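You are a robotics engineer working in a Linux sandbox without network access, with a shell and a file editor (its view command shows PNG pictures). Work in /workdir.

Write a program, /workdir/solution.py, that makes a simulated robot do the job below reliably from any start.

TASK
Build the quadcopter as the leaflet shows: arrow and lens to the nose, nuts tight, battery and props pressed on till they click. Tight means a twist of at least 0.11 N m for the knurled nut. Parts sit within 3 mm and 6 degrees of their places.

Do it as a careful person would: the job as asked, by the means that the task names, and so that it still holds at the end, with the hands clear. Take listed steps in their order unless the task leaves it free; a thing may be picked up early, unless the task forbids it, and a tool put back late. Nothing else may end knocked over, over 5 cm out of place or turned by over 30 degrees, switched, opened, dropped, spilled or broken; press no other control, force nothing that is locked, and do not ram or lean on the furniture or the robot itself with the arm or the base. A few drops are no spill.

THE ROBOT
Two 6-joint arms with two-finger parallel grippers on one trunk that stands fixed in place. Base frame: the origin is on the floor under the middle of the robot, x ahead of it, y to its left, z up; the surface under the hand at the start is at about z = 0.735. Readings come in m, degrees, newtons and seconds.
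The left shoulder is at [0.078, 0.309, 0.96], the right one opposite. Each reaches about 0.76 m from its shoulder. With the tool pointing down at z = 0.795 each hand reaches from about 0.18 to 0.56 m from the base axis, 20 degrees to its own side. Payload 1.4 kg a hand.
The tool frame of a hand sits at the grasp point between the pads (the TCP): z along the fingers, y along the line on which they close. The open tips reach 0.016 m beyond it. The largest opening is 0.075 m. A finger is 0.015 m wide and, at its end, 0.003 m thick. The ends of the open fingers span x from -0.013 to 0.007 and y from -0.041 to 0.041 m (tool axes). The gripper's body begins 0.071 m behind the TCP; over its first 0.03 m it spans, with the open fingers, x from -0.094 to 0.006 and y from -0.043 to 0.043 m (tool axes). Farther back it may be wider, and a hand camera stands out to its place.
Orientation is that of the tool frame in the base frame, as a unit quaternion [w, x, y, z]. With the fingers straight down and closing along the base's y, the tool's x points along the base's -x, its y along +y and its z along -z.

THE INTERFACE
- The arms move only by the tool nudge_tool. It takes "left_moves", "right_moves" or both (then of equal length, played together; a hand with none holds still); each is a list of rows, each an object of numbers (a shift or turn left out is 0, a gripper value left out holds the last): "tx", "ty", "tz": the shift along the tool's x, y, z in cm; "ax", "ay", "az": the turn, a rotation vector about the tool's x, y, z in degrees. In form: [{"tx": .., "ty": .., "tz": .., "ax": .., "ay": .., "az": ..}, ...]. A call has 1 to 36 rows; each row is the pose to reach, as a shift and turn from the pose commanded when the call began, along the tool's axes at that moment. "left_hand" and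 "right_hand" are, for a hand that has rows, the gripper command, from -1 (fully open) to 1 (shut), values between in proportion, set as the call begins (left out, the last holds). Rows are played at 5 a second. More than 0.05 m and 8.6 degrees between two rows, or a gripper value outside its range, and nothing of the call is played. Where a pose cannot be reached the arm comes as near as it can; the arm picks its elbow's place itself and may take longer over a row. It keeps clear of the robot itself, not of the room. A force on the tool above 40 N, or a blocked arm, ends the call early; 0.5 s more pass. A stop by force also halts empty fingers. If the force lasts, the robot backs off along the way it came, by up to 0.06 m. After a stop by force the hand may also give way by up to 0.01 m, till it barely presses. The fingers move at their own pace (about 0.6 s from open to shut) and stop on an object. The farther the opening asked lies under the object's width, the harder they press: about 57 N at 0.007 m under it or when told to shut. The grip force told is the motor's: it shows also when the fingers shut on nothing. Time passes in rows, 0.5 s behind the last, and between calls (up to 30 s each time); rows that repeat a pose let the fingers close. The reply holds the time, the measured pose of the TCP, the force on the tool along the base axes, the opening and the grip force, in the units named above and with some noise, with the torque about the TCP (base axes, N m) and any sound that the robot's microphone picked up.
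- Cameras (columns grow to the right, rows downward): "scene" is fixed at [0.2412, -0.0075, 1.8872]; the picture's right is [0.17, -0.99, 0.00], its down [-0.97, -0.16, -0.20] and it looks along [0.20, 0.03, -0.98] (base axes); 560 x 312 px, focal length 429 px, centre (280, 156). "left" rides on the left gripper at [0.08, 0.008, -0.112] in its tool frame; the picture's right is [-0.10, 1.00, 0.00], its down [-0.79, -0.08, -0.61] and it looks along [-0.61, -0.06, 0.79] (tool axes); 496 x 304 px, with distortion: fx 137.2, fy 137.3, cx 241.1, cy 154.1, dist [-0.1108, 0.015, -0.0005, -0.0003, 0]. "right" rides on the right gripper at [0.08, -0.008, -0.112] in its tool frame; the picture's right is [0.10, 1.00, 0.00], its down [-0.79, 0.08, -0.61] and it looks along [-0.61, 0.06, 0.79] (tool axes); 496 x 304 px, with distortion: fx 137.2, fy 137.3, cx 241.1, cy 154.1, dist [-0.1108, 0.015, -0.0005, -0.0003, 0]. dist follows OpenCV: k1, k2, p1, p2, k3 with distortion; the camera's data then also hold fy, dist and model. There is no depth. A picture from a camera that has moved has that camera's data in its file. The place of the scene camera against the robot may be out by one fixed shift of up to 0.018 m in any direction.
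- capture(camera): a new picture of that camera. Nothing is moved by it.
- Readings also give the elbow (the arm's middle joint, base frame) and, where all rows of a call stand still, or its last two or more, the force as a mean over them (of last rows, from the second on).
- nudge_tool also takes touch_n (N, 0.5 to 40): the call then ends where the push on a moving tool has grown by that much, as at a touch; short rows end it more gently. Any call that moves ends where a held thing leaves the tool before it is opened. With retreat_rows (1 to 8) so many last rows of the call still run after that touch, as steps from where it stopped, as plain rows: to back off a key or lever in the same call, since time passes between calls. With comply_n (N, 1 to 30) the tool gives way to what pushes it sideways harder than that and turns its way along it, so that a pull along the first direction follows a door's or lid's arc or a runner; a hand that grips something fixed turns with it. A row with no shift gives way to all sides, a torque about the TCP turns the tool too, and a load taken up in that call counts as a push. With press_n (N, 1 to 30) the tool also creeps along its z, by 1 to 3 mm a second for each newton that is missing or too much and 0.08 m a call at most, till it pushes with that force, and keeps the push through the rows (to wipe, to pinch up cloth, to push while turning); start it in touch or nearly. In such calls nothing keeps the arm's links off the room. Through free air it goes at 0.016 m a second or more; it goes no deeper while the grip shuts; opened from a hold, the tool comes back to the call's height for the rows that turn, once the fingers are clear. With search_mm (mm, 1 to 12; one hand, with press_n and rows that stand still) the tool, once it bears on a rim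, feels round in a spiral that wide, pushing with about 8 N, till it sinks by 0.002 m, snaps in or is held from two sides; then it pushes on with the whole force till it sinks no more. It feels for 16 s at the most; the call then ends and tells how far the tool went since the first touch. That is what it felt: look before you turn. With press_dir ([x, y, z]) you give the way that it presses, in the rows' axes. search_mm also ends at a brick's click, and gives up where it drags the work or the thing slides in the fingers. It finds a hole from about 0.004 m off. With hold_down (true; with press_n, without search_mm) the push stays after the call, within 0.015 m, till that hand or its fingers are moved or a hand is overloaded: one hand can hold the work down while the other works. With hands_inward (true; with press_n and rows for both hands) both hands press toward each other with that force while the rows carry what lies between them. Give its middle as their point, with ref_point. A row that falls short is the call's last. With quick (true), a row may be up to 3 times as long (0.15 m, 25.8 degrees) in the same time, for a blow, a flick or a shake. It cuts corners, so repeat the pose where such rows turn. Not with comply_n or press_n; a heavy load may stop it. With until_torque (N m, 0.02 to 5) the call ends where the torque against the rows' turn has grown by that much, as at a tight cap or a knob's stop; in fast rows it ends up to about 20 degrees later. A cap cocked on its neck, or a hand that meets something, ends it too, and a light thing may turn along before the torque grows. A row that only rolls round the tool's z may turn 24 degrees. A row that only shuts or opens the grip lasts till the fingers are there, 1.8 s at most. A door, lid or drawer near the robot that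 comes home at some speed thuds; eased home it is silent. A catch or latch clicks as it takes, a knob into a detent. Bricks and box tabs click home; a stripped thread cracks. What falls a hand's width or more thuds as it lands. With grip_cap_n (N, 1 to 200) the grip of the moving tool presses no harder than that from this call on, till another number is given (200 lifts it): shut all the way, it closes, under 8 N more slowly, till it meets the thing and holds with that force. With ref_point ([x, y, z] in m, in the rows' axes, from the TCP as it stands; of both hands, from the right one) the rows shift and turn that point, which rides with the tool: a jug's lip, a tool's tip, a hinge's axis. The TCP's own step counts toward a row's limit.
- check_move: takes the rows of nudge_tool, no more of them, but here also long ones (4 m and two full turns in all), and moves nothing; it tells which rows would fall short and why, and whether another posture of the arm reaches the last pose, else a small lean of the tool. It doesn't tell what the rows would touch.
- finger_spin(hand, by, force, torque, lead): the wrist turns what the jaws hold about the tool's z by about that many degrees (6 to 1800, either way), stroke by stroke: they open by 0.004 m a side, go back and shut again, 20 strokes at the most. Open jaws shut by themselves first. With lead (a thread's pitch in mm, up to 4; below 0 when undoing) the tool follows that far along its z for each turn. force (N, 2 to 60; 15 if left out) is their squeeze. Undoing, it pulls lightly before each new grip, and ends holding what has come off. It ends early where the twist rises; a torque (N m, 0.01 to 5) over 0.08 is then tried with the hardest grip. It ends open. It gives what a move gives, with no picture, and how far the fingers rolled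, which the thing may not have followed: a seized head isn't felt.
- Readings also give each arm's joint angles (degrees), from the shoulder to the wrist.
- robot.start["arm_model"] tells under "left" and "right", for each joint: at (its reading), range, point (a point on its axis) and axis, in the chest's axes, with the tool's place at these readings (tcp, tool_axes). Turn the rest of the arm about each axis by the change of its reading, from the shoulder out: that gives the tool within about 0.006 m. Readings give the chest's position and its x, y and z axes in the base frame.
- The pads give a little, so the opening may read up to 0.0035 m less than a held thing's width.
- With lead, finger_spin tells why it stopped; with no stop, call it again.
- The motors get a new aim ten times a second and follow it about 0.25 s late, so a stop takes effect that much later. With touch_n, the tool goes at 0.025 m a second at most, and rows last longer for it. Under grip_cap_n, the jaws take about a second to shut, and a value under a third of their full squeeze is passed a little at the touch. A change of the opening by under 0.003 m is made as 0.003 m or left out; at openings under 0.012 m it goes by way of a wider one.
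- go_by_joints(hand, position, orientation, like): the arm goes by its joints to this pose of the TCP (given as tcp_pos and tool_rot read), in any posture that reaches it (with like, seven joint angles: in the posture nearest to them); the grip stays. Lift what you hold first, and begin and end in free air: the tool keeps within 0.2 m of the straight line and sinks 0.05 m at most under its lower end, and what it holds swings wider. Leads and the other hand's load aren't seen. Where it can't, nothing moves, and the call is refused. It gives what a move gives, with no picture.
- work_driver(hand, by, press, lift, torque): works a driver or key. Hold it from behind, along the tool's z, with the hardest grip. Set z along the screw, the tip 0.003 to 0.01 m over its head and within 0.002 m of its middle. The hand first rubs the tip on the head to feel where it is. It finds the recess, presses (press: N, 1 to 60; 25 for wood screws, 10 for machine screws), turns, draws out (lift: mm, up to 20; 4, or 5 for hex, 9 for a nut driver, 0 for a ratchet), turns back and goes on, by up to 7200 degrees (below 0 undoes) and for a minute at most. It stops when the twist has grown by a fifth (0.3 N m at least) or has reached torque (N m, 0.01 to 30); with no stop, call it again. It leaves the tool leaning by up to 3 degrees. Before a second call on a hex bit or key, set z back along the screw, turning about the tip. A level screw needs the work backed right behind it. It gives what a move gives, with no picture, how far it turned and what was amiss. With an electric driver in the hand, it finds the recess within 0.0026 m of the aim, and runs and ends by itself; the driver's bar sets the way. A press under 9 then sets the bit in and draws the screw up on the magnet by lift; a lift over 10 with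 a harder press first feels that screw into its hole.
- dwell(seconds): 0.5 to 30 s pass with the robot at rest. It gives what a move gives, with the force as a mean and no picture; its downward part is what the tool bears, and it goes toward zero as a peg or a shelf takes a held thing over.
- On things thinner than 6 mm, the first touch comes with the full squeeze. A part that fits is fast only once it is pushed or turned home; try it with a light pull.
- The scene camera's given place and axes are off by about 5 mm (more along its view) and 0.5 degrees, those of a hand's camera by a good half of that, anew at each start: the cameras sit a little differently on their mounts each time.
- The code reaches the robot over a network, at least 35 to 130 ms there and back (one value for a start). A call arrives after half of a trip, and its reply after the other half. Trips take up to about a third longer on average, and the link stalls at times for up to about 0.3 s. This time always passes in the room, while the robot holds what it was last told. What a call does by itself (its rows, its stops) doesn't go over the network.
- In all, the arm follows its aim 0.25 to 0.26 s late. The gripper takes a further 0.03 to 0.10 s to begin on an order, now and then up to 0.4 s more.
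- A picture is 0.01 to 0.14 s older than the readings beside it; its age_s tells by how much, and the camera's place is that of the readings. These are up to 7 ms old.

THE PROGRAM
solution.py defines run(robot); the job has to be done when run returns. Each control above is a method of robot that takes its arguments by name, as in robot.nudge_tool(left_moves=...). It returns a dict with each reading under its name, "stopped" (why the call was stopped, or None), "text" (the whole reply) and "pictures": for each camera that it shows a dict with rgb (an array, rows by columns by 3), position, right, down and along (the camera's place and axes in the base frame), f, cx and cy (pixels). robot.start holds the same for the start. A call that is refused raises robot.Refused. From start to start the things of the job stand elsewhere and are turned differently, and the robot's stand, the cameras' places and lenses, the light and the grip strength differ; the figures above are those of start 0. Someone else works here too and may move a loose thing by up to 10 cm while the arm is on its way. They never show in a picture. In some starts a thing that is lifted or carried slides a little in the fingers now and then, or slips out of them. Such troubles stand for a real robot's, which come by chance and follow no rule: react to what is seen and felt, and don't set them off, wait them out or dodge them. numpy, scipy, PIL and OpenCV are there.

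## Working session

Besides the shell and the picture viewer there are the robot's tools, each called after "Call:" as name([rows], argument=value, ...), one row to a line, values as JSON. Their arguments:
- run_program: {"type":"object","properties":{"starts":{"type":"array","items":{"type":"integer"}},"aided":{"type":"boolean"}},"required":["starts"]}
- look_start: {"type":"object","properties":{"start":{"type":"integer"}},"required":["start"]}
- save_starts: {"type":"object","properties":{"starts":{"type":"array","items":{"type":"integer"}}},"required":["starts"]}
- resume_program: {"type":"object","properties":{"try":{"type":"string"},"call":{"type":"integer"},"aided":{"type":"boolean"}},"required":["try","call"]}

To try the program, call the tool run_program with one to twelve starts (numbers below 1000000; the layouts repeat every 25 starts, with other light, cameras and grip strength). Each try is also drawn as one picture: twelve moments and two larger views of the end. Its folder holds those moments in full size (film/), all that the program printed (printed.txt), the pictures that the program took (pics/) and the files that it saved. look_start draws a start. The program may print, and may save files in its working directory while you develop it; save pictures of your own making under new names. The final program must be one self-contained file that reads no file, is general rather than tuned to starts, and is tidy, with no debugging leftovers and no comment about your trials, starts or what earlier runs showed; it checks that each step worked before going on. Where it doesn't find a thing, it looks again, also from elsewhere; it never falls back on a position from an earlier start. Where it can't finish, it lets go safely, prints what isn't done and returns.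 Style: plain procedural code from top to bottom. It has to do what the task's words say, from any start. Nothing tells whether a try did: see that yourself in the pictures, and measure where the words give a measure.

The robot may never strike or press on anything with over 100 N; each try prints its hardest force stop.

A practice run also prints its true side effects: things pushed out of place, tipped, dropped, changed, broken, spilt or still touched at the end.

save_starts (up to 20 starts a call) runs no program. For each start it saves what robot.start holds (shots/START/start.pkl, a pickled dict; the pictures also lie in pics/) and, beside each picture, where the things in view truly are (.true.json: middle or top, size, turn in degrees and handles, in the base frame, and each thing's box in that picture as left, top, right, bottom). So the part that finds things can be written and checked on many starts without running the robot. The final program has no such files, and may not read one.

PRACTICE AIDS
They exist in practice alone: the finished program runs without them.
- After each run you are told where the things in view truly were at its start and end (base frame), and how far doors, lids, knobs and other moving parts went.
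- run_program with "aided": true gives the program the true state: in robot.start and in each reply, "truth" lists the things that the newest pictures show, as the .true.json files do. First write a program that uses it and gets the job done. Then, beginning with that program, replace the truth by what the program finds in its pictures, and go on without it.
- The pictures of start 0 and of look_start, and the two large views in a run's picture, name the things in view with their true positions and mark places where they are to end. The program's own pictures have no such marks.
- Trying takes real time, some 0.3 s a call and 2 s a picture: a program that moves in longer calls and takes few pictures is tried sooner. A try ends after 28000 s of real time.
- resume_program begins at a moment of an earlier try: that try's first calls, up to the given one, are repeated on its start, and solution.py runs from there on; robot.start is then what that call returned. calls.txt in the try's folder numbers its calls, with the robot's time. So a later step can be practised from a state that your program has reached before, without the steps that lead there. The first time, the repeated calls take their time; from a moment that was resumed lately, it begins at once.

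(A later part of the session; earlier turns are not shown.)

```bash
cd /workdir && cat src/g_see.py src/h_room.py src/i_move.py
```

```text
# ---------------------------------------------------------------- fitting the shapes to the pictures

def scene_now(hand=None):
    """The shapes and poses of all that is known, by name; a hand's fingers and its load if one is given."""
    scene = {name: (SHAPES[name], WORLD['board']) for name in ('board', 'table')}
    scene.update({name: (SHAPES[thing['kind']], place_of(name)) for name, thing in THINGS.items()
                  if thing['known'] and thing['hand'] in (None, hand)})
    if hand:
        scene['fingers'] = make_shape(finger_solids(ARMS[hand]['opening'])), tool_pose(hand)
    return scene


def camera_pose(hand):
    return tool_pose(hand) @ ARMS[hand]['mount']


def coarse_pixels(view, step=6):
    rows, columns = view['image'].shape[:2]
    return np.mgrid[step // 2:columns:step, step // 2:rows:step].reshape(2, -1).T


def balance(view, scene):
    """Scales the picture's colours so that the lit board is white."""
    pixels = coarse_pixels(view)
    colour = cast(list(scene.values()), view['T'][:3, 3], rays_through(view, pixels))[3]
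    seen = view['image'][pixels[:, 1], pixels[:, 0]][colour == COLOUR_ID['mat']]
    seen = seen[np.ptp(seen, axis=1) < 0.25 * seen.mean(1)]
    if len(seen) > 30:
        level = seen.mean(1)
        low, high = np.percentile(level, [50, 90])
        view['image'] /= np.median(seen[(level >= low) & (level <= high)], axis=0)


def nearest_edges(offsets, merits, shift, scale):
    """For each outline sample moved by the shift: the way to its likeliest edge and that edge's weight."""
    miss = offsets - shift[..., None]
    weight = merits / (1 + (miss / scale) ** 2) ** 2
    best = weight.argmax(-1)[..., None]
    return np.take_along_axis(miss, best, -1)[..., 0], np.take_along_axis(weight, best, -1)[..., 0]


def best_start(B, offsets, merits, reach):
    """Tries several starting guesses z, for which the samples move by B z, and gives the best outcome."""
    some = slice(None, None, 1 + len(B) // 250)
    B, offsets, merits = B[some], offsets[some], merits[some]
    ways = np.linalg.svd(B, full_matrices=False)[2][:6]
    B = B @ ways.T
    z = np.random.default_rng(0).normal(size=(32, len(ways))) * np.linspace(0, 1.6, 32)[:, None]
    for scale in np.geomspace(max(reach / 4, 1), 0.8, 7):
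        miss, weight = nearest_edges(offsets, merits, z @ B.T, scale)
        weight = weight / scale ** 2
        H = (B.T * weight[:, None]) @ B + np.eye(len(ways))
        z = z + np.linalg.solve(H, ((weight * miss) @ B - z)[..., None])[..., 0]
    worth = nearest_edges(offsets, merits, z @ B.T, 1.2)[1].sum(1) - 0.7 * (z * z).sum(1)
    return z[worth.argmax()] @ ways


def fit_outlines(view, scene, names, S, swell):
    """Finds the twists of the named shapes (and the change in how far bright areas swell) that suit the picture.

    S is their spread beforehand. Gives the twists, the information on them, and for each shape the
    number of outline samples in view and the share of them that found an edge.
    """
    values, vectors = np.linalg.eigh(S)
    L = vectors * np.sqrt(np.maximum(values, 0))
    z, unsure, wanted = np.zeros(len(S)), np.eye(len(S)), [list(scene).index(name) for name in names]
    for attempt in range(4):
        y, moved = L @ z, list(scene.values())
        for i, k in enumerate(wanted):
            moved[k] = moved[k][0], nudged(moved[k][1], y[6 * i:6 * i + 6])
        samples = outline_samples(view, moved, wanted)
        if samples is None:
            return None
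        G, J = pixel_slopes(view, samples['world'], samples['normal']), np.zeros((len(samples['world']), len(S)))
        for i, k in enumerate(wanted):
            own = samples['thing'] == k
            J[own, 6 * i:6 * i + 6] = np.c_[G[own], np.cross(samples['world'][own] - moved[k][1][:3, 3], G[own])]
        J[:, -1] = np.clip((PALETTE[samples['inside']] - PALETTE[samples['outside']]).mean(1) / 0.4, -1, 1)
        B = J @ L
        reach = int(np.clip(2.5 + 3 * np.percentile(np.sqrt(((B @ unsure) * B).sum(1)), 80), 2, 16 if not attempt else 6))
        offsets, merits = find_edges(view, samples, reach)
        offsets, weighted = offsets - J[:, -1:] * (swell + y[-1]), merits * samples['weight'][:, None]
        step = best_start(B, offsets, weighted, reach) if not attempt and reach > 2 else np.zeros(len(S))
        for scale in (1.5, 1.0, 0.7, 0.7):
            miss, weight = nearest_edges(offsets, weighted, B @ step, scale)
            unsure = np.linalg.inv((B.T * weight) @ B / 0.6 ** 2 + np.eye(len(S)))
            step += unsure @ (B.T @ (weight * miss) / 0.6 ** 2 - z - step)
        z += step
        if attempt and np.percentile(abs(B @ step), 90) < 0.5:
            break
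    found = (np.minimum(merits / 0.3, 1) * (abs(offsets - (B @ step)[:, None]) < 1)).max(1) * samples['weight']
    counts = np.array([samples['weight'][samples['thing'] == k].sum() for k in wanted])
    shares = np.array([found[samples['thing'] == k].sum() for k in wanted]) / (counts + 1e-9)
    return L @ z, (J.T * weight) @ J / 0.6 ** 2, counts, shares, z @ z


def take_in(hand, view, names, least_share=0.0):
    """Corrects the belief by the outlines of the named things, unless too few of them are found.

    Gives the number of outline samples in view and the share of them that was found.
    """
    scene, arm = scene_now(hand), ARMS[hand]
    view['T'] = camera_pose(hand)
    rows = []
    for name in names:
        origin = scene[name][1][:3, 3]
        own = thing_slopes(name) if name in THINGS else tool_slopes(hand, origin) if name == 'fingers' else 0
        rows.append(own - camera_slopes(hand, origin))
    A, P = np.concatenate(rows + [np.eye(UNKNOWNS)[[arm['slot'] + SWELL]]]), WORLD['spread']
    slack = [spreads(.3, .08) if name == 'board' else spreads(.4, .3) if name == 'fingers' else spreads(.12, .25)
             for name in names]
    S = A @ P @ A.T + np.diag(np.concatenate(slack + [[.1]]) ** 2)
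    fit = fit_outlines(view, scene, names, S, arm['errors'][SWELL])
    if fit is None:
        return 0, 0
    y, H, counts, shares, _ = fit
    count, share = counts.sum(), counts @ shares / counts.sum()
    if share >= least_share and count > 6:
        P = P - P @ A.T @ np.linalg.solve(np.eye(len(S)) + H @ S, H) @ A @ P
        correct(WORLD['spread'] @ A.T @ np.linalg.solve(S, y))
        WORLD['spread'] = (P + P.T) / 2
        view['T'] = camera_pose(hand)
    return count, share


def digest(hand, picture):
    """Lets one picture of a hand's camera correct the belief; gives the picture as a view."""
    view = make_view(picture)
    note_motion(hand, joints_for(hand, view['T'] @ inverse(ARMS[hand]['given_mount'])))
    view.update(T=camera_pose(hand), hand=hand, fits={})
    balance(view, scene_now(hand))
    eye = view['T'][:3, 3]
    near = sorted((np.linalg.norm(place_of(name)[:3, 3] - eye), name) for name, thing in THINGS.items()
                  if thing['known'] and thing['hand'] in (None, hand))
    fixed = ['board'] + [name for far, name in near if THINGS[name]['placed'] and far < 0.4]
    view['fits']['fingers'] = take_in(hand, view, ['fingers'], 0.5)
    view['fits']['board'] = take_in(hand, view, fixed, 0.4)
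    for far, name in near:
        if far < 0.33 and name not in fixed:
            view['fits'][name] = take_in(hand, view, [name], 0.5)
    view['scene'] = scene_now(hand)
    return view
# ---------------------------------------------------------------- heights of all that stands on the table

MAP_CORNER, MAP_SIZE = np.array([-0.5, -0.75]), (900, 1500)
TABLE_TOP = -0.012
STAND = np.array([-0.14, 0.2, 0.009])


def top_heights(shape, T):
    """The cells (1 mm) that a shape covers, and the height of its top there."""
    corners = carry(T, shape['points'])[:, :2]
    low = np.maximum(((corners.min(0) - MAP_CORNER) / MM).astype(int) - 1, 0)
    high = np.minimum(((corners.max(0) - MAP_CORNER) / MM).astype(int) + 3, MAP_SIZE)
    cells = np.mgrid[low[0]:max(high[0], low[0] + 1), low[1]:max(high[1], low[1] + 1)].reshape(2, -1).T
    eye = np.r_[corners.mean(0), 8.0]
    rays = unit(np.c_[MAP_CORNER + cells * MM, np.full(len(cells), 0.02)] - eye)
    depth, met = cast([(shape, T)], eye, rays)[:2]
    met = (met == 0) & (cells < MAP_SIZE).all(1)
    return tuple(cells[met].T), eye[2] + rays[met, 2] * depth[met]


def bare_heights():
    """The table with the board, its pads, stand and pegs, the leaflet, the shelves and the robot's own platform."""
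    x, y = MAP_CORNER[:, None, None] + np.mgrid[:MAP_SIZE[0], :MAP_SIZE[1]] * MM
    H = np.where((x > -0.2133) & (x < 0.1733) & (abs(y) < 0.448), 0, TABLE_TOP).astype(np.float32)
    H[np.hypot(abs(x) - MOTOR * MM, abs(y) - MOTOR * MM) < 0.0125] = 0.003
    H[(abs(abs(x + 0.0025) - 0.0425) < 0.02) & (abs(y - 0.2) < 0.02)] = 0.0055
    H[np.hypot(x - STAND[0], y - STAND[1]) < 0.012] = STAND[2]
    for peg in -0.175 + 0.046 * np.arange(4):
        H[np.hypot(x - peg, y + 0.355) < 0.0025] = 0.004
    H = np.where(abs(y) < 0.225, np.maximum(H, (x - 0.212) * 2.2), H)
    H[y > 0.65] = 0.6
    H[x < WORLD['stand'][0, 3] + 0.175] = 0.15
    return H.astype(np.float32)


def heights(without=()):
    if 'bare' not in WORLD:
        WORLD['bare'] = bare_heights()
    H = WORLD['bare'].copy()
    for name, thing in THINGS.items():
        if thing['known'] and not thing['hand'] and name not in without:
            if 'tops' not in thing or np.greater(gap_between(thing['tops'][0], thing['T']), 0.4).any():
                thing['tops'] = (thing['T'],) + top_heights(SHAPES[thing['kind']], thing['T'])
            _, cells, top = thing['tops']
            H[cells] = np.maximum(H[cells], top)
    return H


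def height_at(H, points):
    cells = np.rint((points[..., :2] - MAP_CORNER) / MM).astype(np.int32)
    return H[cells[..., 0].clip(0, MAP_SIZE[0] - 1), cells[..., 1].clip(0, MAP_SIZE[1] - 1)]


def widened(H, mm):
    """The heights with everything grown sideways by about that much."""
    square = int(round(mm * 0.45))
    H = cv2.dilate(H, np.ones((2 * square + 1, 2 * square + 1), np.uint8))
    return cv2.dilate(H, cv2.getStructuringElement(cv2.MORPH_CROSS, (3, 3)), iterations=mm - square)


def terrain(without=()):
    H = heights(without)
    return {mm: widened(H, mm) for mm in (1, 2, 4, 8, 16)}


def finger_points():
    """Points over the skin of the finger at positive y, with the jaws shut."""
    points = []
    for z in np.r_[16:-20:-3.0, -20:-61:-4.0]:
        x0, x1, thick = (np.interp(z, [-60, -40, -20, 0, 16], v) for v in
                         ([-50, -38, -24, -13.5, -5], [10, 10, 10, 7.4, 5.8], [27, 16, 6.5, 4.4, 3.2]))
        points += [(x, thick, z) for x in np.linspace(x0, x1, 2 + int((x1 - x0) / 4))]
        points += [(x, y, z) for x in (x0, x1) for y in np.arange(0, thick - 1, 3)]
    return np.array(points) * MM


def body_points():
    """Points over the gripper's body, the wrist and the camera on its stalk."""
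    box = [(x, y, z) for x in np.linspace(-94, 10, 9) for y in np.linspace(-46, 46, 8) for z in (-68, -84, -101)
           if z == -68 or x in (-94, 10) or abs(y) == 46]
    wrist = [(x, y, z) for x, y in ring(-44, 0, 36, 12) for z in (-120, -150, -180, -205)]
    ball = unit(np.mgrid[-1:2, -1:2, -1:2].reshape(3, -1).T) * 17
    camera = np.r_[ball + [82, 8, -114], ball + [82, -8, -114], np.linspace([10, 0, -106], [70, 0, -112], 6)]
    return np.r_[box, wrist, camera] * MM


FINGER_POINTS, BODY_POINTS = finger_points(), body_points()


def headroom(maps, T, opening, finger_mm=2, body_mm=8):
    """How far the hand at each tool pose could sink, keeping these distances sideways; for the body, also downward."""
    finger = FINGER_POINTS + [0, opening / 2, 0]
    fingers, body = carry(T, np.r_[finger, finger * [1, -1, 1]]), carry(T, BODY_POINTS)
    return np.minimum((fingers[..., 2] - height_at(maps[finger_mm], fingers)).min(-1),
                      (body[..., 2] - height_at(maps[body_mm], body)).min(-1) - 0.6 * body_mm * MM)


def skin_points(shape, spacing=0.003):
    """Points along all edges of a shape."""
    A, B = shape['points'][shape['edges'][:, 0]], shape['points'][shape['edges'][:, 1]]
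    points = np.concatenate([np.linspace(a, b, 2 + int(np.linalg.norm(b - a) / spacing)) for a, b in zip(A, B)])
    return points[np.unique(np.rint(points / spacing * 3), axis=0, return_index=True)[1]]


SKIN = {kind: skin_points(SHAPES[kind]) for kind in KIT}
WEIGHT_AT = {kind: SHAPES[kind]['middle'] * [0, 0, 0.9] + [0.066 * (kind == 'arm'), 0, 0] for kind in KIT}


def rested(kind, T, H=None):
    """The pose near T in which a part lies at rest on the heights H, or on level ground."""
    for _ in range(4):
        points, centre = carry(T, SKIN[kind]), T[:3, 3] + T[:3, :3] @ WEIGHT_AT[kind]
        arms, ground = points - centre, 0 if H is None else height_at(H, points)
        rise = np.c_[np.ones(len(points)), arms[:, 1], -arms[:, 0]]
        sink, *tilt = linprog([1, 0, 0], -rise, points[:, 2] - ground, bounds=[(-1, 1), (-.12, .12), (-.12, .12)]).x
        step = np.r_[0, 0, sink, tilt, 0]
        T = nudged(T, lever(centre, T[:3, 3]) @ step)
        if np.abs(tilt).max() < 0.01:
            break
    return T
# ---------------------------------------------------------------- moving arms with soft, sticky joints

STIFFNESS = np.radians([80, 80, 80, 10, 10, 10.0])
PARKED = np.array([-15, 5, 95, 75, 90, 0.0])
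OPEN = 0.075


def begin_arms(robot):
    """Each arm has its last command in joint angles, and the lead that each joint needs to go down and up."""
    WORLD['robot'] = robot
    for hand, arm in ARMS.items():
        arm['leads'] = np.array([[-.25, -1.3, -1.2, -.8, -.6, -.55], [.25, 1.4, .6, .8, .6, .55]])
        set_command(hand)


def set_command(hand):
    """Makes the commanded pose the measured one, so that both are known again."""
    T, q = tool_at(hand, ARMS[hand]['q']), ARMS[hand]['q']
    x, y, z, w = Rotation.from_matrix(T[:3, :3]).as_quat().tolist()
    ARMS[hand]['command'] = q
    try:
        note_reading(WORLD['robot'].go_by_joints(hand=hand, position=T[:3, 3].tolist(), orientation=[w, x, y, z],
                                                 like=np.insert(q, 2, 0).tolist()))
    except WORLD['robot'].Refused as refusal:
        print('could not set the command anew:', refusal)


def play(hand, commands, **options):
    """Plays joint commands as rows; tells whether all of them were played."""
    arm, rows = ARMS[hand], []
    for q in commands:
        last = rows[-1] if rows else arm['command']
        mm, degrees = gap_between(tool_at(hand, last), tool_at(hand, q))
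        rows += list(np.linspace(last, q, 2 + int(max(mm / 42, degrees / 7.5)))[1:])
    for first in range(0, len(rows), 36):
        part = rows[first:first + 36]
        steps = inverse(tool_at(hand, arm['command'])) @ tool_at(hand, part)
        steps = np.c_[steps[:, :3, 3] * 100, Rotation.from_matrix(steps[:, :3, :3]).as_rotvec(degrees=True)]
        moves = [dict(zip(('tx', 'ty', 'tz', 'ax', 'ay', 'az'), step)) for step in steps.tolist()]
        reply = WORLD['robot'].nudge_tool(**{hand + '_moves': moves}, **options)
        note_reading(reply)
        arm['command'] = part[-1]
        if reply['stopped'] or 'out of reach' in reply['text']:
            print('cut short:', reply['stopped'] or 'out of reach')
            set_command(hand)
            return False
    return True


def commands_along(hand, path):
    """Commands that drag the joints along a path; also the way that each one goes last, and where it should end."""
    arm, commands = ARMS[hand], []
    at, way = arm['q'], np.zeros(6)
    for q in path:
        way = np.where(abs(q - at) > 0.15, np.sign(q - at), way)
        at = np.where((q - at) * way > 0, q, at)
        commands.append(at + arm['leads'].mean(0) + way * np.ptp(arm['leads'], axis=0) / 2)
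    return commands, way, at


def follow(hand, path, trust=0.4, **options):
    """Moves through free air along joint angles, ends with slack joints and learns the leads from the outcome."""
    arm, before = ARMS[hand], ARMS[hand]['q']
    commands, way, end = commands_along(hand, path)
    if not play(hand, commands + commands[-1:] * 2 + [end + arm['leads'].mean(0)] * 2, **options):
        return False
    miss = end - arm['q']
    if abs(miss).max() > 2.5 and np.linalg.norm(felt_force(hand)) < 4:
        print('the arm is not where it was sent')
        set_command(hand)
        return False
    if np.linalg.norm(felt_force(hand)) < 3:
        moved = np.nonzero((np.ptp(np.r_[[before], path], axis=0) > 0.8) & (way != 0))[0]
        arm['leads'][(way[moved] > 0).astype(int), moved] += trust * miss[moved].clip(-0.8, 0.8)
    return True


def felt_force(hand):
    reading = WORLD['reading']
    return WORLD['stand'][:3, :3] @ reading.get(hand + '_mean force', reading[hand + '_wrist_force'])


def joint_line(hand, a, b, mm=30.0, degrees=6.0):
    """Joint angles from a (left out) to b, in steps that move the tool by no more than that."""
    far, turned = gap_between(tool_at(hand, a), tool_at(hand, b))
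    return list(np.linspace(a, b, 2 + int(max(far / mm, turned / degrees, abs(b - a).max() / degrees)))[1:])


def risen(hand, q, height):
    """Joint angles with the tool that much higher, straight up as far as the arm reaches."""
    T = shifted(tool_at(hand, q), height * UP)
    straight = joints_for(hand, T)
    for share in (1, 0.6, 0.3, 0):
        other = q + share * (straight - q)
        if spare(other) > min(spare(q), 0) - 2.5:
            break
    for _ in range(2):
        other[1] += (T[2, 3] - tool_at(hand, other)[2, 3]) / joint_slopes(hand, other)[2, 1]
    return other


def rising(hand, q, height, mm=12.0):
    return [risen(hand, q, h) for h in np.linspace(0, height, 2 + int(height / MM / mm))[1:]]


def held_by(hand):
    return next((name for name, thing in THINGS.items() if thing['hand'] == hand), None)


def free_height(maps, hand, q):
    """How far the hand and its load are above all that is near them, at one set of readings or several."""
    T, name = tool_pose(hand, q), held_by(hand)
    room = headroom(maps, T, max(ARMS[hand]['opening'], 0.04), 16, 16)
    if name:
        load = carry(T @ THINGS[name]['T'], SKIN[THINGS[name]['kind']][::3])
        room = np.minimum(room, (load[..., 2] - height_at(maps[16], load)).min(-1))
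    return room


def travel(hand, goal, maps=None, **options):
    """Goes up, over and down to the joint readings of the goal."""
    for other in SIDE:
        if other != hand and abs(ARMS[other]['q'] - PARKED).max() > 6 and abs(goal - PARKED).max() > 1:
            travel(other, PARKED)
    maps = maps or terrain()
    for _ in range(3):
        ends = ARMS[hand]['q'], np.asarray(goal, float)
        needs = [np.clip(0.02 - free_height(maps, hand, q), 0, 0.09) for q in ends]
        for extra in np.arange(0, 0.21, 0.02):
            up, down = ([q] + rising(hand, q, need + extra, 20) for q, need in zip(ends, needs))
            across = joint_line(hand, up[-1], down[-1])
            if free_height(maps, hand, np.array(across)).min() > 0.012:
                break
        if follow(hand, up[1:] + across + down[-2::-1], **options):
            return True
        if WORLD['reading']['stopped']:
            return False
    return False


def grip_value(opening):
    return float(np.clip(1 - 2 * opening / OPEN, -1, 1))


def set_jaws(hand, opening, **options):
    return play(hand, [ARMS[hand]['command']] * 6, **{hand + '_hand': grip_value(opening)}, **options)


def look(hand):
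    view = digest(hand, WORLD['robot'].capture(camera=hand)['pictures'][hand])
    WORLD['views'] = WORLD['views'][-23:] + [view]
    return view


def pointing(hand, target, tilt, roll=0, swing=0):
    """Tool axes that lean outward from the shoulder toward a point."""
    toward = heading(target - carry(WORLD['stand'], shoulder(hand)[None])[0])
    return turn(2, toward + np.asarray(swing)) @ turn(1, -np.asarray(tilt)) @ turn(2, roll) @ DOWN


def viewing_angles(hand, target, distance, maps, swing=0, least_tilt=0):
    """Readings at which the hand points at a target from that far off, leaning as little as it can."""
    tilt, swings, back = (v.ravel() for v in np.meshgrid(
        np.arange(least_tilt, 66, 5.0), swing * np.array([1, 0.5, 0]), distance + np.arange(0, 0.2, 0.02)))
    R = pointing(hand, target, tilt, 0, swings)
    T = pose(target - back[:, None] * R[:, :, 2], R)
    q = readings_for(hand, T)
    cost = tilt + abs(swings - swing) + back / MM
    for i in np.argsort(cost):
        if spare(q[i]) > 6 and headroom(maps, T[i], OPEN, 16, 16) > 0.02 and T[i, 2, 3] > 0.085:
            return q[i]
    return None
```

```bash
cd /workdir && cat src/j_find.py dev.py exp/harness.py exp/s1.py mk.sh tr.py
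```

```text
# ---------------------------------------------------------------- finding parts

# For each colour: its hue, the hue's leeway (degrees) and the least strength that counts.
TINTS = {'purple': (-104, 30, .3), 'red': (-40, 22, .55), 'blue': (-174, 25, .33), 'teal': (134, 24, .28),
         'green': (87, 28, .33), 'yellow': (31, 15, .7), 'brass': (31, 15, .55), 'orange': (4, 16, .88),
         'cork': (8, 18, .4)}
UPRIGHT, SIDES, OVERTURNED = np.eye(3), [turn(0, 90), turn(0, -90)], turn(0, 180)
# For each kind: its telling colour, how far that lies from its origin, the turn that leaves it the same, its ways to lie.
LOOKS = {
    'battery': ('teal', 20, 180, [UPRIGHT, SIDES[0]]),
    'driver': ('blue', 20, 90, [UPRIGHT, OVERTURNED]),
    'autopilot': ('red', 20, 360, [UPRIGHT, OVERTURNED]),
    'camera': ('yellow', 15, 360, [UPRIGHT, OVERTURNED, turn(1, 90)] + SIDES),
    'deck': ('purple', 55, 360, [UPRIGHT, OVERTURNED] + SIDES),
    'arm': ('purple', 15, 360, [UPRIGHT] + SIDES),
    'green prop': ('green', 50, 360, [UPRIGHT, SIDES[0], turn(1, 13) @ OVERTURNED]),
    'orange prop': ('orange', 50, 360, [UPRIGHT, SIDES[0], turn(1, 13) @ OVERTURNED]),
    'nut': ('brass', 12, 180, [UPRIGHT, SIDES[0]]),
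    'clamp': ('silver', 120, 90, [UPRIGHT])}
ANCHOR = {kind: np.array([ARM_LENGTH * MM * (kind == 'arm'), 0, 0.01]) for kind in KIT}


def tint_score(image, colour):
    """From -1 to 1: how surely each pixel has that colour."""
    r, g, b = np.moveaxis(np.log(image + 0.08), -1, 0)
    u, v = r - b, 2 * g - r - b
    strength = np.hypot(u, v)
    if colour == 'dark':
        return np.minimum((0.6 - image.mean(-1)) / 0.2, (0.45 - strength) / 0.1).clip(-0.6, 0.7)
    if colour not in TINTS:
        return np.minimum((image.mean(-1) - 0.35) / 0.2, (0.3 - strength) / 0.1).clip(-1, 0)
    hue, leeway, least = TINTS[colour]
    off = abs((np.degrees(np.arctan2(v, u)) - hue + 180) % 360 - 180)
    return np.minimum((strength - least) / 0.12, (leeway - off) / 6).clip(-0.7, 1)


def edge_field(image, half):
    """Edges as complex numbers with twice their angle, near 1 in size where the step is well over half."""
    dx, dy = (cv2.Sobel(image, -1, *order).reshape(image.shape[:2] + (-1,)) / 4 for order in ((1, 0), (0, 1)))
    field = ((dx * dx - dy * dy) + 2j * dx * dy).mean(-1)
    return field / (abs(field) + half ** 2)


def ground_grid(centre, cell, size):
    steps = (np.stack(np.meshgrid(*(np.arange(n) - n // 2 for n in size)), -1)) * cell
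    return centre + np.concatenate([steps, np.zeros_like(steps[..., :1])], -1)


def paint(shape, T, eye, centre, cell, canvas):
    """Draws a shape's colour numbers onto the ground, as seen from the eye."""
    points = carry(T, shape['points'])
    points = eye + (points - eye) * ((eye[2] - centre[2]) / np.maximum(eye[2] - points[:, 2], 0.01))[:, None]
    spots = ((points[:, :2] - centre[:2]) / cell + np.array(canvas.shape[::-1]) // 2).clip(-2000, 2000)
    spots = np.rint(spots * 16).astype(np.int32)
    for s in np.argsort(shape['centres'] @ T[2, :3]):
        cv2.fillConvexPoly(canvas, cv2.convexHull(spots[shape['spans'][s]]), int(shape['colour'][s]) + 1, shift=4)
    return canvas


def ground_picture(view, centre, cell, size, others):
    """A view laid onto the ground, and how much each cell counts; the other things and the hand do not count."""
    if 'clear' not in view:
        pixels = coarse_pixels(view, 4)
        own = [view['scene'][name] for name in view['scene'] if name == 'fingers' or name in view.get('load', ())]
        clear = cast(own, view['T'][:3, 3], rays_through(view, pixels))[1] < 0
        clear = cv2.erode(clear.reshape(-1, len(view['image']) // 4).T.astype(np.float32), np.ones((3, 3)))
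        view['clear'] = cv2.resize(clear, view['image'].shape[1::-1])
    points, eye = ground_grid(centre, cell, size), view['T'][:3, 3]
    pixels, far = project(view, points), np.linalg.norm(points - eye, axis=-1)
    sharpness = (cell * view['f'][0]) ** 2 * (eye[2] - centre[2]) / far ** 3
    weight = in_picture(view, pixels) * sample(view['clear'], pixels) * np.minimum(sharpness, (cell / 0.0012) ** 2)
    taken = np.zeros(size[::-1], np.uint8)
    for shape, T in others:
        paint(shape, T, eye, centre, cell, taken)
    taken = cv2.dilate(taken, np.ones((3, 3)), iterations=max(1, round(0.002 / cell)))
    image = sample(cv2.GaussianBlur(view['image'], (0, 0), 0.5) if cell > 0.002 else view['image'], pixels)
    return image, (weight * (taken == 0)).astype(np.float32)


def match(shape, poses, views, centre, cell, size, others):
    """For each pose shifted by each whole number of cells: how well the views show the shape there.

    Also gives what a perfect likeness would score without a shift.
    """
    colours = [list(COLOURS)[c] for c in np.unique(shape['colour'])]
    total, perfect = np.zeros((len(poses), size, size // 2 + 1), np.complex64), np.zeros(len(poses))
    for view in views:
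        image, weight = ground_picture(view, centre, cell, (size, size), others)
        edges = edge_field(np.log(image + 0.15), 0.16) * weight
        seen = np.array([tint_score(image, c) * weight for c in colours] + [edges.real, edges.imag], np.float32)
        drawn = np.zeros((len(poses),) + seen.shape, np.float32)
        for i, T in enumerate(poses):
            canvas = paint(shape, T, view['T'][:3, 3], centre, cell / 2, np.zeros((2 * size, 2 * size), np.uint8))
            masks = np.stack([cv2.resize((canvas == COLOUR_ID[c] + 1).astype(np.float32), (size, size),
                                         interpolation=cv2.INTER_AREA) for c in colours], -1)
            edges = edge_field(masks, 0.3) * 0.0015 / cell
            drawn[i, :-2], drawn[i, -2], drawn[i, -1] = np.moveaxis(masks, -1, 0), edges.real, edges.imag
            telling = masks @ [c in TINTS or 0.7 * (c == 'dark') for c in colours]
            perfect[i] += ((telling + abs(edges)) * weight).sum()
        total += (fft.rfft2(seen) * fft.rfft2(drawn).conj()).sum(1)
    return fft.fftshift(fft.irfft2(total, (size, size)), axes=(1, 2)), perfect


def best_shifts(scores, cell, reach):
    """For each map of scores: the best one within reach of no shift, and its shift."""
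    shifts = ground_grid(np.zeros(3), cell, scores.shape[1:]).reshape(-1, 3)
    near = np.nonzero(np.linalg.norm(shifts, axis=1) <= reach)[0]
    scores = scores.reshape(len(scores), -1)[:, near]
    return scores.max(1), shifts[near[scores.argmax(1)]]


def peaks(scores, count, apart):
    """The rows and columns of the highest values that lie so many cells apart."""
    scores, found = scores.astype(np.float32), []
    while len(found) < count and scores.max() > 0:
        row, column = np.unravel_index(scores.argmax(), scores.shape)
        found.append((row, column))
        cv2.circle(scores, (int(column), int(row)), apart, 0, -1)
    return found


def locate_board(hand):
    """Looks for the frame in its jig with the cork pads round it, and tries each likely place on the board's outline."""
    picture = WORLD['robot'].capture(camera=hand)['pictures'][hand]
    view = make_view(picture)
    view.update(T=camera_pose(hand), scene=scene_now(hand))
    balance(view, view['scene'])
    landmark = make_shape(frame_solids() + board_solids()[2:6])
    poses, places = pose(R=turn(2, np.arange(-15, 16, 5))), ground_grid(np.zeros(3), 0.003, (240, 240))
    scores = match(landmark, poses, [view], np.zeros(3), 0.003, 240, [])[0] * (abs(places).max(-1) < 0.26)
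    before, outcomes = copy.deepcopy((WORLD['stand'], WORLD['spread'], ARMS, THINGS)), []
    for row, column in peaks(scores.max(0), 6, 15):
        found = shifted(poses[scores[:, row, column].argmax()], places[row, column])
        put('frame', np.eye(4), spreads((.4, .4, .1), (.05, .05, .4)))
        THINGS['frame']['placed'] = True
        learn(-camera_slopes(hand, found[:3, 3])[[0, 1, 5]], twist_between(np.eye(4), found)[[0, 1, 5]], [.008, .008, .05])
        fits = digest(hand, picture)['fits']
        count, share = take_in(hand, view, ['frame'], 2)
        outcomes.append((min(fits['board'][1], share) * (count > 40), (WORLD['stand'], WORLD['spread'], {**ARMS}, {**THINGS})))
        recall(copy.deepcopy(before))
    share, outcome = max(outcomes, key=lambda o: o[0], default=(0, None))
    print('board', np.array([o[0] for o in outcomes]))
    if share > 0.55:
        recall(outcome)
    return share > 0.55


def recall(belief):
    WORLD['stand'], WORLD['spread'], arms, things = belief
    ARMS.update(arms)
    THINGS.update(things)


def find_board():
    """Points a hand at the middle of the table, and at other places if need be, till the board is found."""
    for x, y in ((0, 0), (0, 0), (-0.06, -0.1), (-0.06, 0.1), (0.05, 0.1), (0.05, -0.1)):
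        hand = 'right' if ARMS['right']['q'][0] < PARKED[0] + 6 else 'left'
        WORLD['bare'] = np.full(MAP_SIZE, 0.07, np.float32)
        q = viewing_angles(hand, np.array([x, y, 0]), 0.16, terrain(), least_tilt=10)
        if q is not None and travel(hand, q) and locate_board(hand):
            del WORLD['bare']
            return True
    return False


def survey(shift=0.0):
    """Both hands take pictures all over the board from high up; gives the views."""
    views, maps = [], terrain()
    for hand in ('right', 'left'):
        for i, y in enumerate((-0.04, 0.12, 0.27, 0.42)):
            for x, swing in ((-0.13, 20), (0.07, -20))[::1 - i % 2 * 2]:
                target = np.array([x + shift, (y + shift) * SIDE[hand], 0])
                q = viewing_angles(hand, target, 0.12, maps, swing * (-1) ** i, 5)
                if q is not None and travel(hand, q, maps):
                    views.append(look(hand))
    return views
import pickle,json,time,sys,os,glob
for f in sorted(glob.glob('/workdir/src/*.py')): exec(compile(open(f).read(),f,'exec'))
from plot import grid,plot
np.set_printoptions(precision=2,suppress=True,linewidth=200)
def show(fn,im): cv2.imwrite(fn,np.ascontiguousarray(im[:,:,::-1]))
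def zoom(view,P,size,n=480,pts=(),g=.6):
    P=np.array(P,float);C=view['T'][:3,3];a=unit(P-C);r=unit(np.cross(a,[1e-3,0,1]));d=np.cross(a,r);s=size/n
    u,v=np.meshgrid(np.arange(n)-n/2,np.arange(n)-n/2)
    uv=project(view,P+u[...,None]*r*s+v[...,None]*d*s).astype('f4')
    im=(255*np.clip(cv2.remap(view['image'],uv[...,0],uv[...,1],cv2.INTER_CUBIC)*.7,0,1)**g).astype('u1')
    for px,col in pts:
        if not len(px): continue
        R=rays_through(view,px);R=R[R@a>.1];X=R*(np.linalg.norm(P-C)/(R@a))[:,None]
        for x,y in zip(X@r/s+n/2,X@d/s+n/2):
            if 0<x<n and 0<y<n: cv2.circle(im,(int(x*8),int(y*8)),7,col,-1,16,3)
    return im
def outline(view,scene=None):
    sc=list((scene or view['scene']).values());s=outline_samples(view,sc,[i for i in range(len(sc)) if i!=1])
    return s['pixel'] if s else np.zeros((0,2))
def over(view,P=None,size=.12,n=480,scene=None,text=''):
    px=outline(view,scene)
    if P is not None: im=zoom(view,P,size,n,[(px,(255,0,0))])
    else:
        k=n/304;im=cv2.resize((255*np.clip(view['image']*.7,0,1)**.6).astype('u1'),None,fx=k,fy=k,interpolation=cv2.INTER_CUBIC)
        for x,y in (px+.5)*k-.5: cv2.circle(im,(int(x*8),int(y*8)),6,(255,0,0),-1,16,3)
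    cv2.putText(im,str(text),(4,16),0,.5,(255,255,0),1);return im
TW=np.array([1e3]*3+[57.3]*3)
import types
def unpack(r):
    if isinstance(r,str): return r
    r=dict(r)
    if r.get('pictures'): r['pictures']={c:{**p,'rgb':cv2.imdecode(p['rgb'],1)} for c,p in r['pictures'].items()}
    return r
class Refused(Exception): pass
class End(Exception): pass
POS=[0]
def fake(run,stop=10**9):
    start,log=pickle.load(open(glob.glob(f'/workdir/runs/{run}*/log.pkl')[0],'rb'))[:2];POS[0]=0
    def wrap(name):
        def call(**kw):
            if POS[0]>=min(len(log),stop): raise End('end')
            n,k,r=log[POS[0]]
            if n!=name: raise End(f'diverged at {POS[0]}: {n} logged, {name} asked')
            POS[0]+=1
            if isinstance(r,str): raise Refused(r)
            return unpack(r)
        return call
    return types.SimpleNamespace(start=unpack(start),Refused=Refused,log=log,**{n:wrap(n) for n in('nudge_tool','capture','go_by_joints','check_move','finger_spin','dwell')})


# ======== development harness
import pickle, time, traceback, types, builtins
_LOG = []
_T0 = time.time()
def print(*a, **k):
    builtins.print('[%d]' % len(_LOG), *[np.round(x, 2) if isinstance(x, (np.ndarray, float)) else x for x in a], **k)
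def _pack(r):
    r = dict(r)
    if r.get('pictures'):
        r['pictures'] = {c: {**p, 'rgb': cv2.imencode('.png', p['rgb'])[1]} for c, p in r['pictures'].items()}
    return r
def _proxy(robot):
    def wrap(name):
        def call(**kw):
            try: r = getattr(robot, name)(**kw)
            except robot.Refused as e:
                _LOG.append((name, kw, str(e))); raise
            _LOG.append((name, kw, _pack(r))); return r
        return call
    return types.SimpleNamespace(start=robot.start, Refused=robot.Refused, **{n: wrap(n) for n in
        ('nudge_tool', 'capture', 'go_by_joints', 'check_move', 'finger_spin', 'dwell')})
_run = run
def run(robot):
    np.set_printoptions(precision=2, suppress=True, linewidth=200)
    try: _run(_proxy(robot))
    except Exception: traceback.print_exc(); builtins.print(traceback.format_exc()[-1200:])
    finally:
        pickle.dump((_pack(robot.start), _LOG), open('log.pkl', 'wb'))
        print('real %.0f s cpu %.0f s' % (time.time() - _T0, time.process_time()))
def run(robot):
    begin_belief(robot.start)
    begin_arms(robot)
    print(find_board())
    views = survey()
    print(min(v['fits']['board'][1] for v in views), WORLD['stand'][:3,3]*1e3)
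#!/bin/sh
cd /workdir; cat src/*.py $1 exp/harness.py > solution.py; python3 -m py_compile solution.py
import json,sys,glob
def truth(s):
    out={}
    for c in ['scene','left','right']:
        for t in json.load(open(f'shots/{s}/pics/000_{c}.true.json'))['things']:
            out[(t['name'],tuple(t['centre']))]=t
    return sorted(out.values(),key=lambda t:t['name'])
if __name__=='__main__':
  for s in sys.argv[1:]:
    print('start',s)
    for t in truth(s): print('  ',t['name'],t['centre'],t['size'],t['yaw'],t['tilt'],t['foot_top_z'],{k:v for k,v in t.items() if k not in('name','centre','size','yaw','tilt','foot_top_z','box')})
```

View /workdir/start0/pics/000_scene.png

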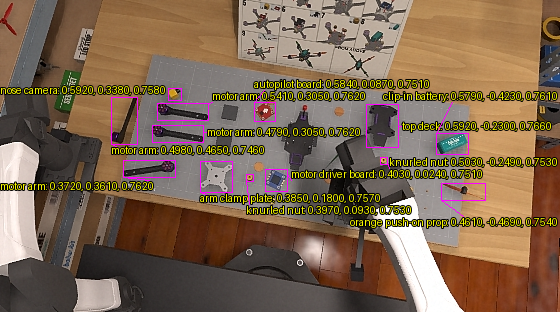

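```bash
cd /workdir && python3 tr.py 0 && ls v runs runs/011_start5 && cat runs/011_start5/printed.txt | head -20 && cat exp/c1.py
```

```text
start 0
   arm clamp plate [0.385, 0.18, 0.757] [0.072, 0.072, 0.003] -90.0 0 [0.756, 0.759] {}
   autopilot board [0.584, 0.087, 0.751] [0.041, 0.041, 0.008] 45.0 0 [0.747, 0.755] {}
   clip-in battery [0.579, -0.423, 0.761] [0.032, 0.072, 0.028] -148.0 0 [0.747, 0.775] {}
   green push-on prop [0.504, -0.139, 0.754] [0.127, 0.015, 0.02] -34.0 90 [0.747, 0.762] {}
   green push-on prop [0.407, -0.209, 0.754] [0.127, 0.015, 0.02] -96.0 90 [0.747, 0.762] {}
   knurled nut [0.397, 0.093, 0.753] [0.017, 0.017, 0.012] 0.0 0 [0.747, 0.759] {}
   knurled nut [0.503, -0.249, 0.753] [0.017, 0.017, 0.012] -12.0 0 [0.747, 0.759] {}
   motor arm [0.498, 0.465, 0.746] [0.136, 0.029, 0.031] 176.0 91 [0.727, 0.765] {}
   motor arm [0.372, 0.361, 0.762] [0.136, 0.029, 0.031] -71.0 0 [0.747, 0.778] {}
   motor arm [0.479, 0.305, 0.762] [0.136, 0.029, 0.031] 90.0 0 [0.747, 0.778] {}
   motor arm [0.541, 0.305, 0.762] [0.136, 0.029, 0.031] 90.0 0 [0.747, 0.778] {}
   motor driver board [0.403, 0.024, 0.751] [0.044, 0.044, 0.008] 164.0 0 [0.747, 0.755] {}
   nose camera [0.592, 0.338, 0.758] [0.02, 0.031, 0.023] 41.0 0 [0.747, 0.77] {}
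   orange push-on prop [0.325, -0.346, 0.754] [0.127, 0.015, 0.02] 71.0 90 [0.747, 0.762] {}
   orange push-on prop [0.461, -0.469, 0.754] [0.127, 0.015, 0.02] 78.0 90 [0.747, 0.762] {}
   top deck [0.592, -0.23, 0.766] [0.072, 0.114, 0.038] -90.0 0 [0.747, 0.785] {}
runs:
002_start1
004_start0
005_start7
006_start28
007_start28
008_start28
009_start28
010_start0
010_start21
011_start1
011_start10
011_start11
011_start12
011_start2
011_start3
011_start4
011_start5
011_start6
011_start7
011_start8
011_start9

runs/011_start5:
calls.txt
film
film.png
log.pkl
pics
printed.txt
solution.py

v:
a.png
b.png
g0.png
g1.png
g2.png
g3.png
g4.png
g5.png
g6.png
l004.png
l006.png
l008.png
l011.png
l013.png
l015.png
l018.png
l020.png
l022.png
l025.png
l027.png
l029.png
[5] board [0.74 0.   0.   0.11 0.   0.  ]
[5] True
[39] 0.79 [-454.51   66.75 -749.72]
[39] real 84 s cpu 4 s
import pickle
LOG=[];CMD={}
def read(r,h): return joints_for(h,pose(r[h+'_tcp_pos'],tool_at(h,np.array(r[h+'_joint angles'])[JOINTS])[:3,:3]))[0]
def play(robot,h,qs,tag='',**kw):
    T0=tool_at(h,CMD[h]);rows=[]
    for q in qs:
        D=inverse(T0)@tool_at(h,q);rows.append(dict(zip(('tx','ty','tz','ax','ay','az'),map(float,np.r_[D[:3,3]*100,Rotation.from_matrix(D[:3,:3]).as_rotvec(degrees=True)]))))
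    r=robot.nudge_tool(**{h+'_moves':rows},**kw);CMD[h]=np.array(qs[-1]);LOG.append(dict(tag=tag,h=h,cmd=CMD[h],r=r))
    if r['stopped']: print(tag,'STOP',r['stopped'])
    return r
def sync(robot,h,q):
    T=tool_at(h,q);w=Rotation.from_matrix(T[:3,:3]).as_quat()
    r=robot.go_by_joints(hand=h,position=list(map(float,T[:3,3])),orientation=[float(w[i]) for i in(3,0,1,2)]);CMD[h]=np.array(q);return r
def radial(h,p,tilt,roll=0):
    return pose(p,turn(2,heading(np.array(p)-shoulder(h)))@turn(1,-tilt)@turn(2,roll)@DOWN)
def run(robot):
    h='right'
    sync(robot,h,joints_for(h,radial(h,[.42,-.48,.9],0))[0])
    play(robot,h,[CMD[h]]*4,right_hand=1)
    for name,x,tilt,roll in (('a',.42,0,0),('b',.56,25,0),('c',.65,40,0),('d',.56,25,90)):
        at=lambda z:joints_for(h,radial(h,[x,-.48,z],tilt,roll))[0]
        sync(robot,h,at(.82))
        play(robot,h,[at(z) for z in np.linspace(.81,.775,6)]+[at(.775)]*2,name)
        for z in np.arange(.77,.66,-.006):
            r=play(robot,h,[at(z)]*3,name)
            if r['stopped'] or np.linalg.norm(r[h+'_wrist_force'])>30: break
        z0=z
        for z in np.arange(z0+.01,.79,.01): r=play(robot,h,[at(z)]*3,name+'up')
        play(robot,h,[at(.8),at(.82),at(.82)])
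        play(robot,h,[at(z) for z in np.linspace(.81,.76,6)]+[at(.76)]*2,name+'p0')
        T=tool_at(h,CMD[h]);d=list(map(float,T[:3,:3].T@-UP))
        for n in (8,20,30):
            r=play(robot,h,[CMD[h]]*15,name+'p%d'%n,press_n=n,press_dir=d)
            if name=='b': print(r['text'])
        r=play(robot,h,[CMD[h]]*3,name+'after')
        r=play(robot,h,[at(z) for z in (.78,.8,.82,.84,.84,.84)],name+'lift')
    for tilt in (62,):
        at=lambda z:joints_for(h,radial(h,[.68,-.48,z],tilt,0))[0]
        sync(robot,h,at(.84))
        for z in np.arange(.83,.74,-.005):
            r=play(robot,h,[at(z)]*3,'cam')
            if r['stopped'] or np.linalg.norm(r[h+'_wrist_force'])>15: break
        LOG[-1]['pic']=robot.capture(camera=h)['pictures'][h]
        play(robot,h,[at(z) for z in (.78,.8,.82,.84,.84,.84)])
    pickle.dump(LOG,open('log.pkl','wb'))
```

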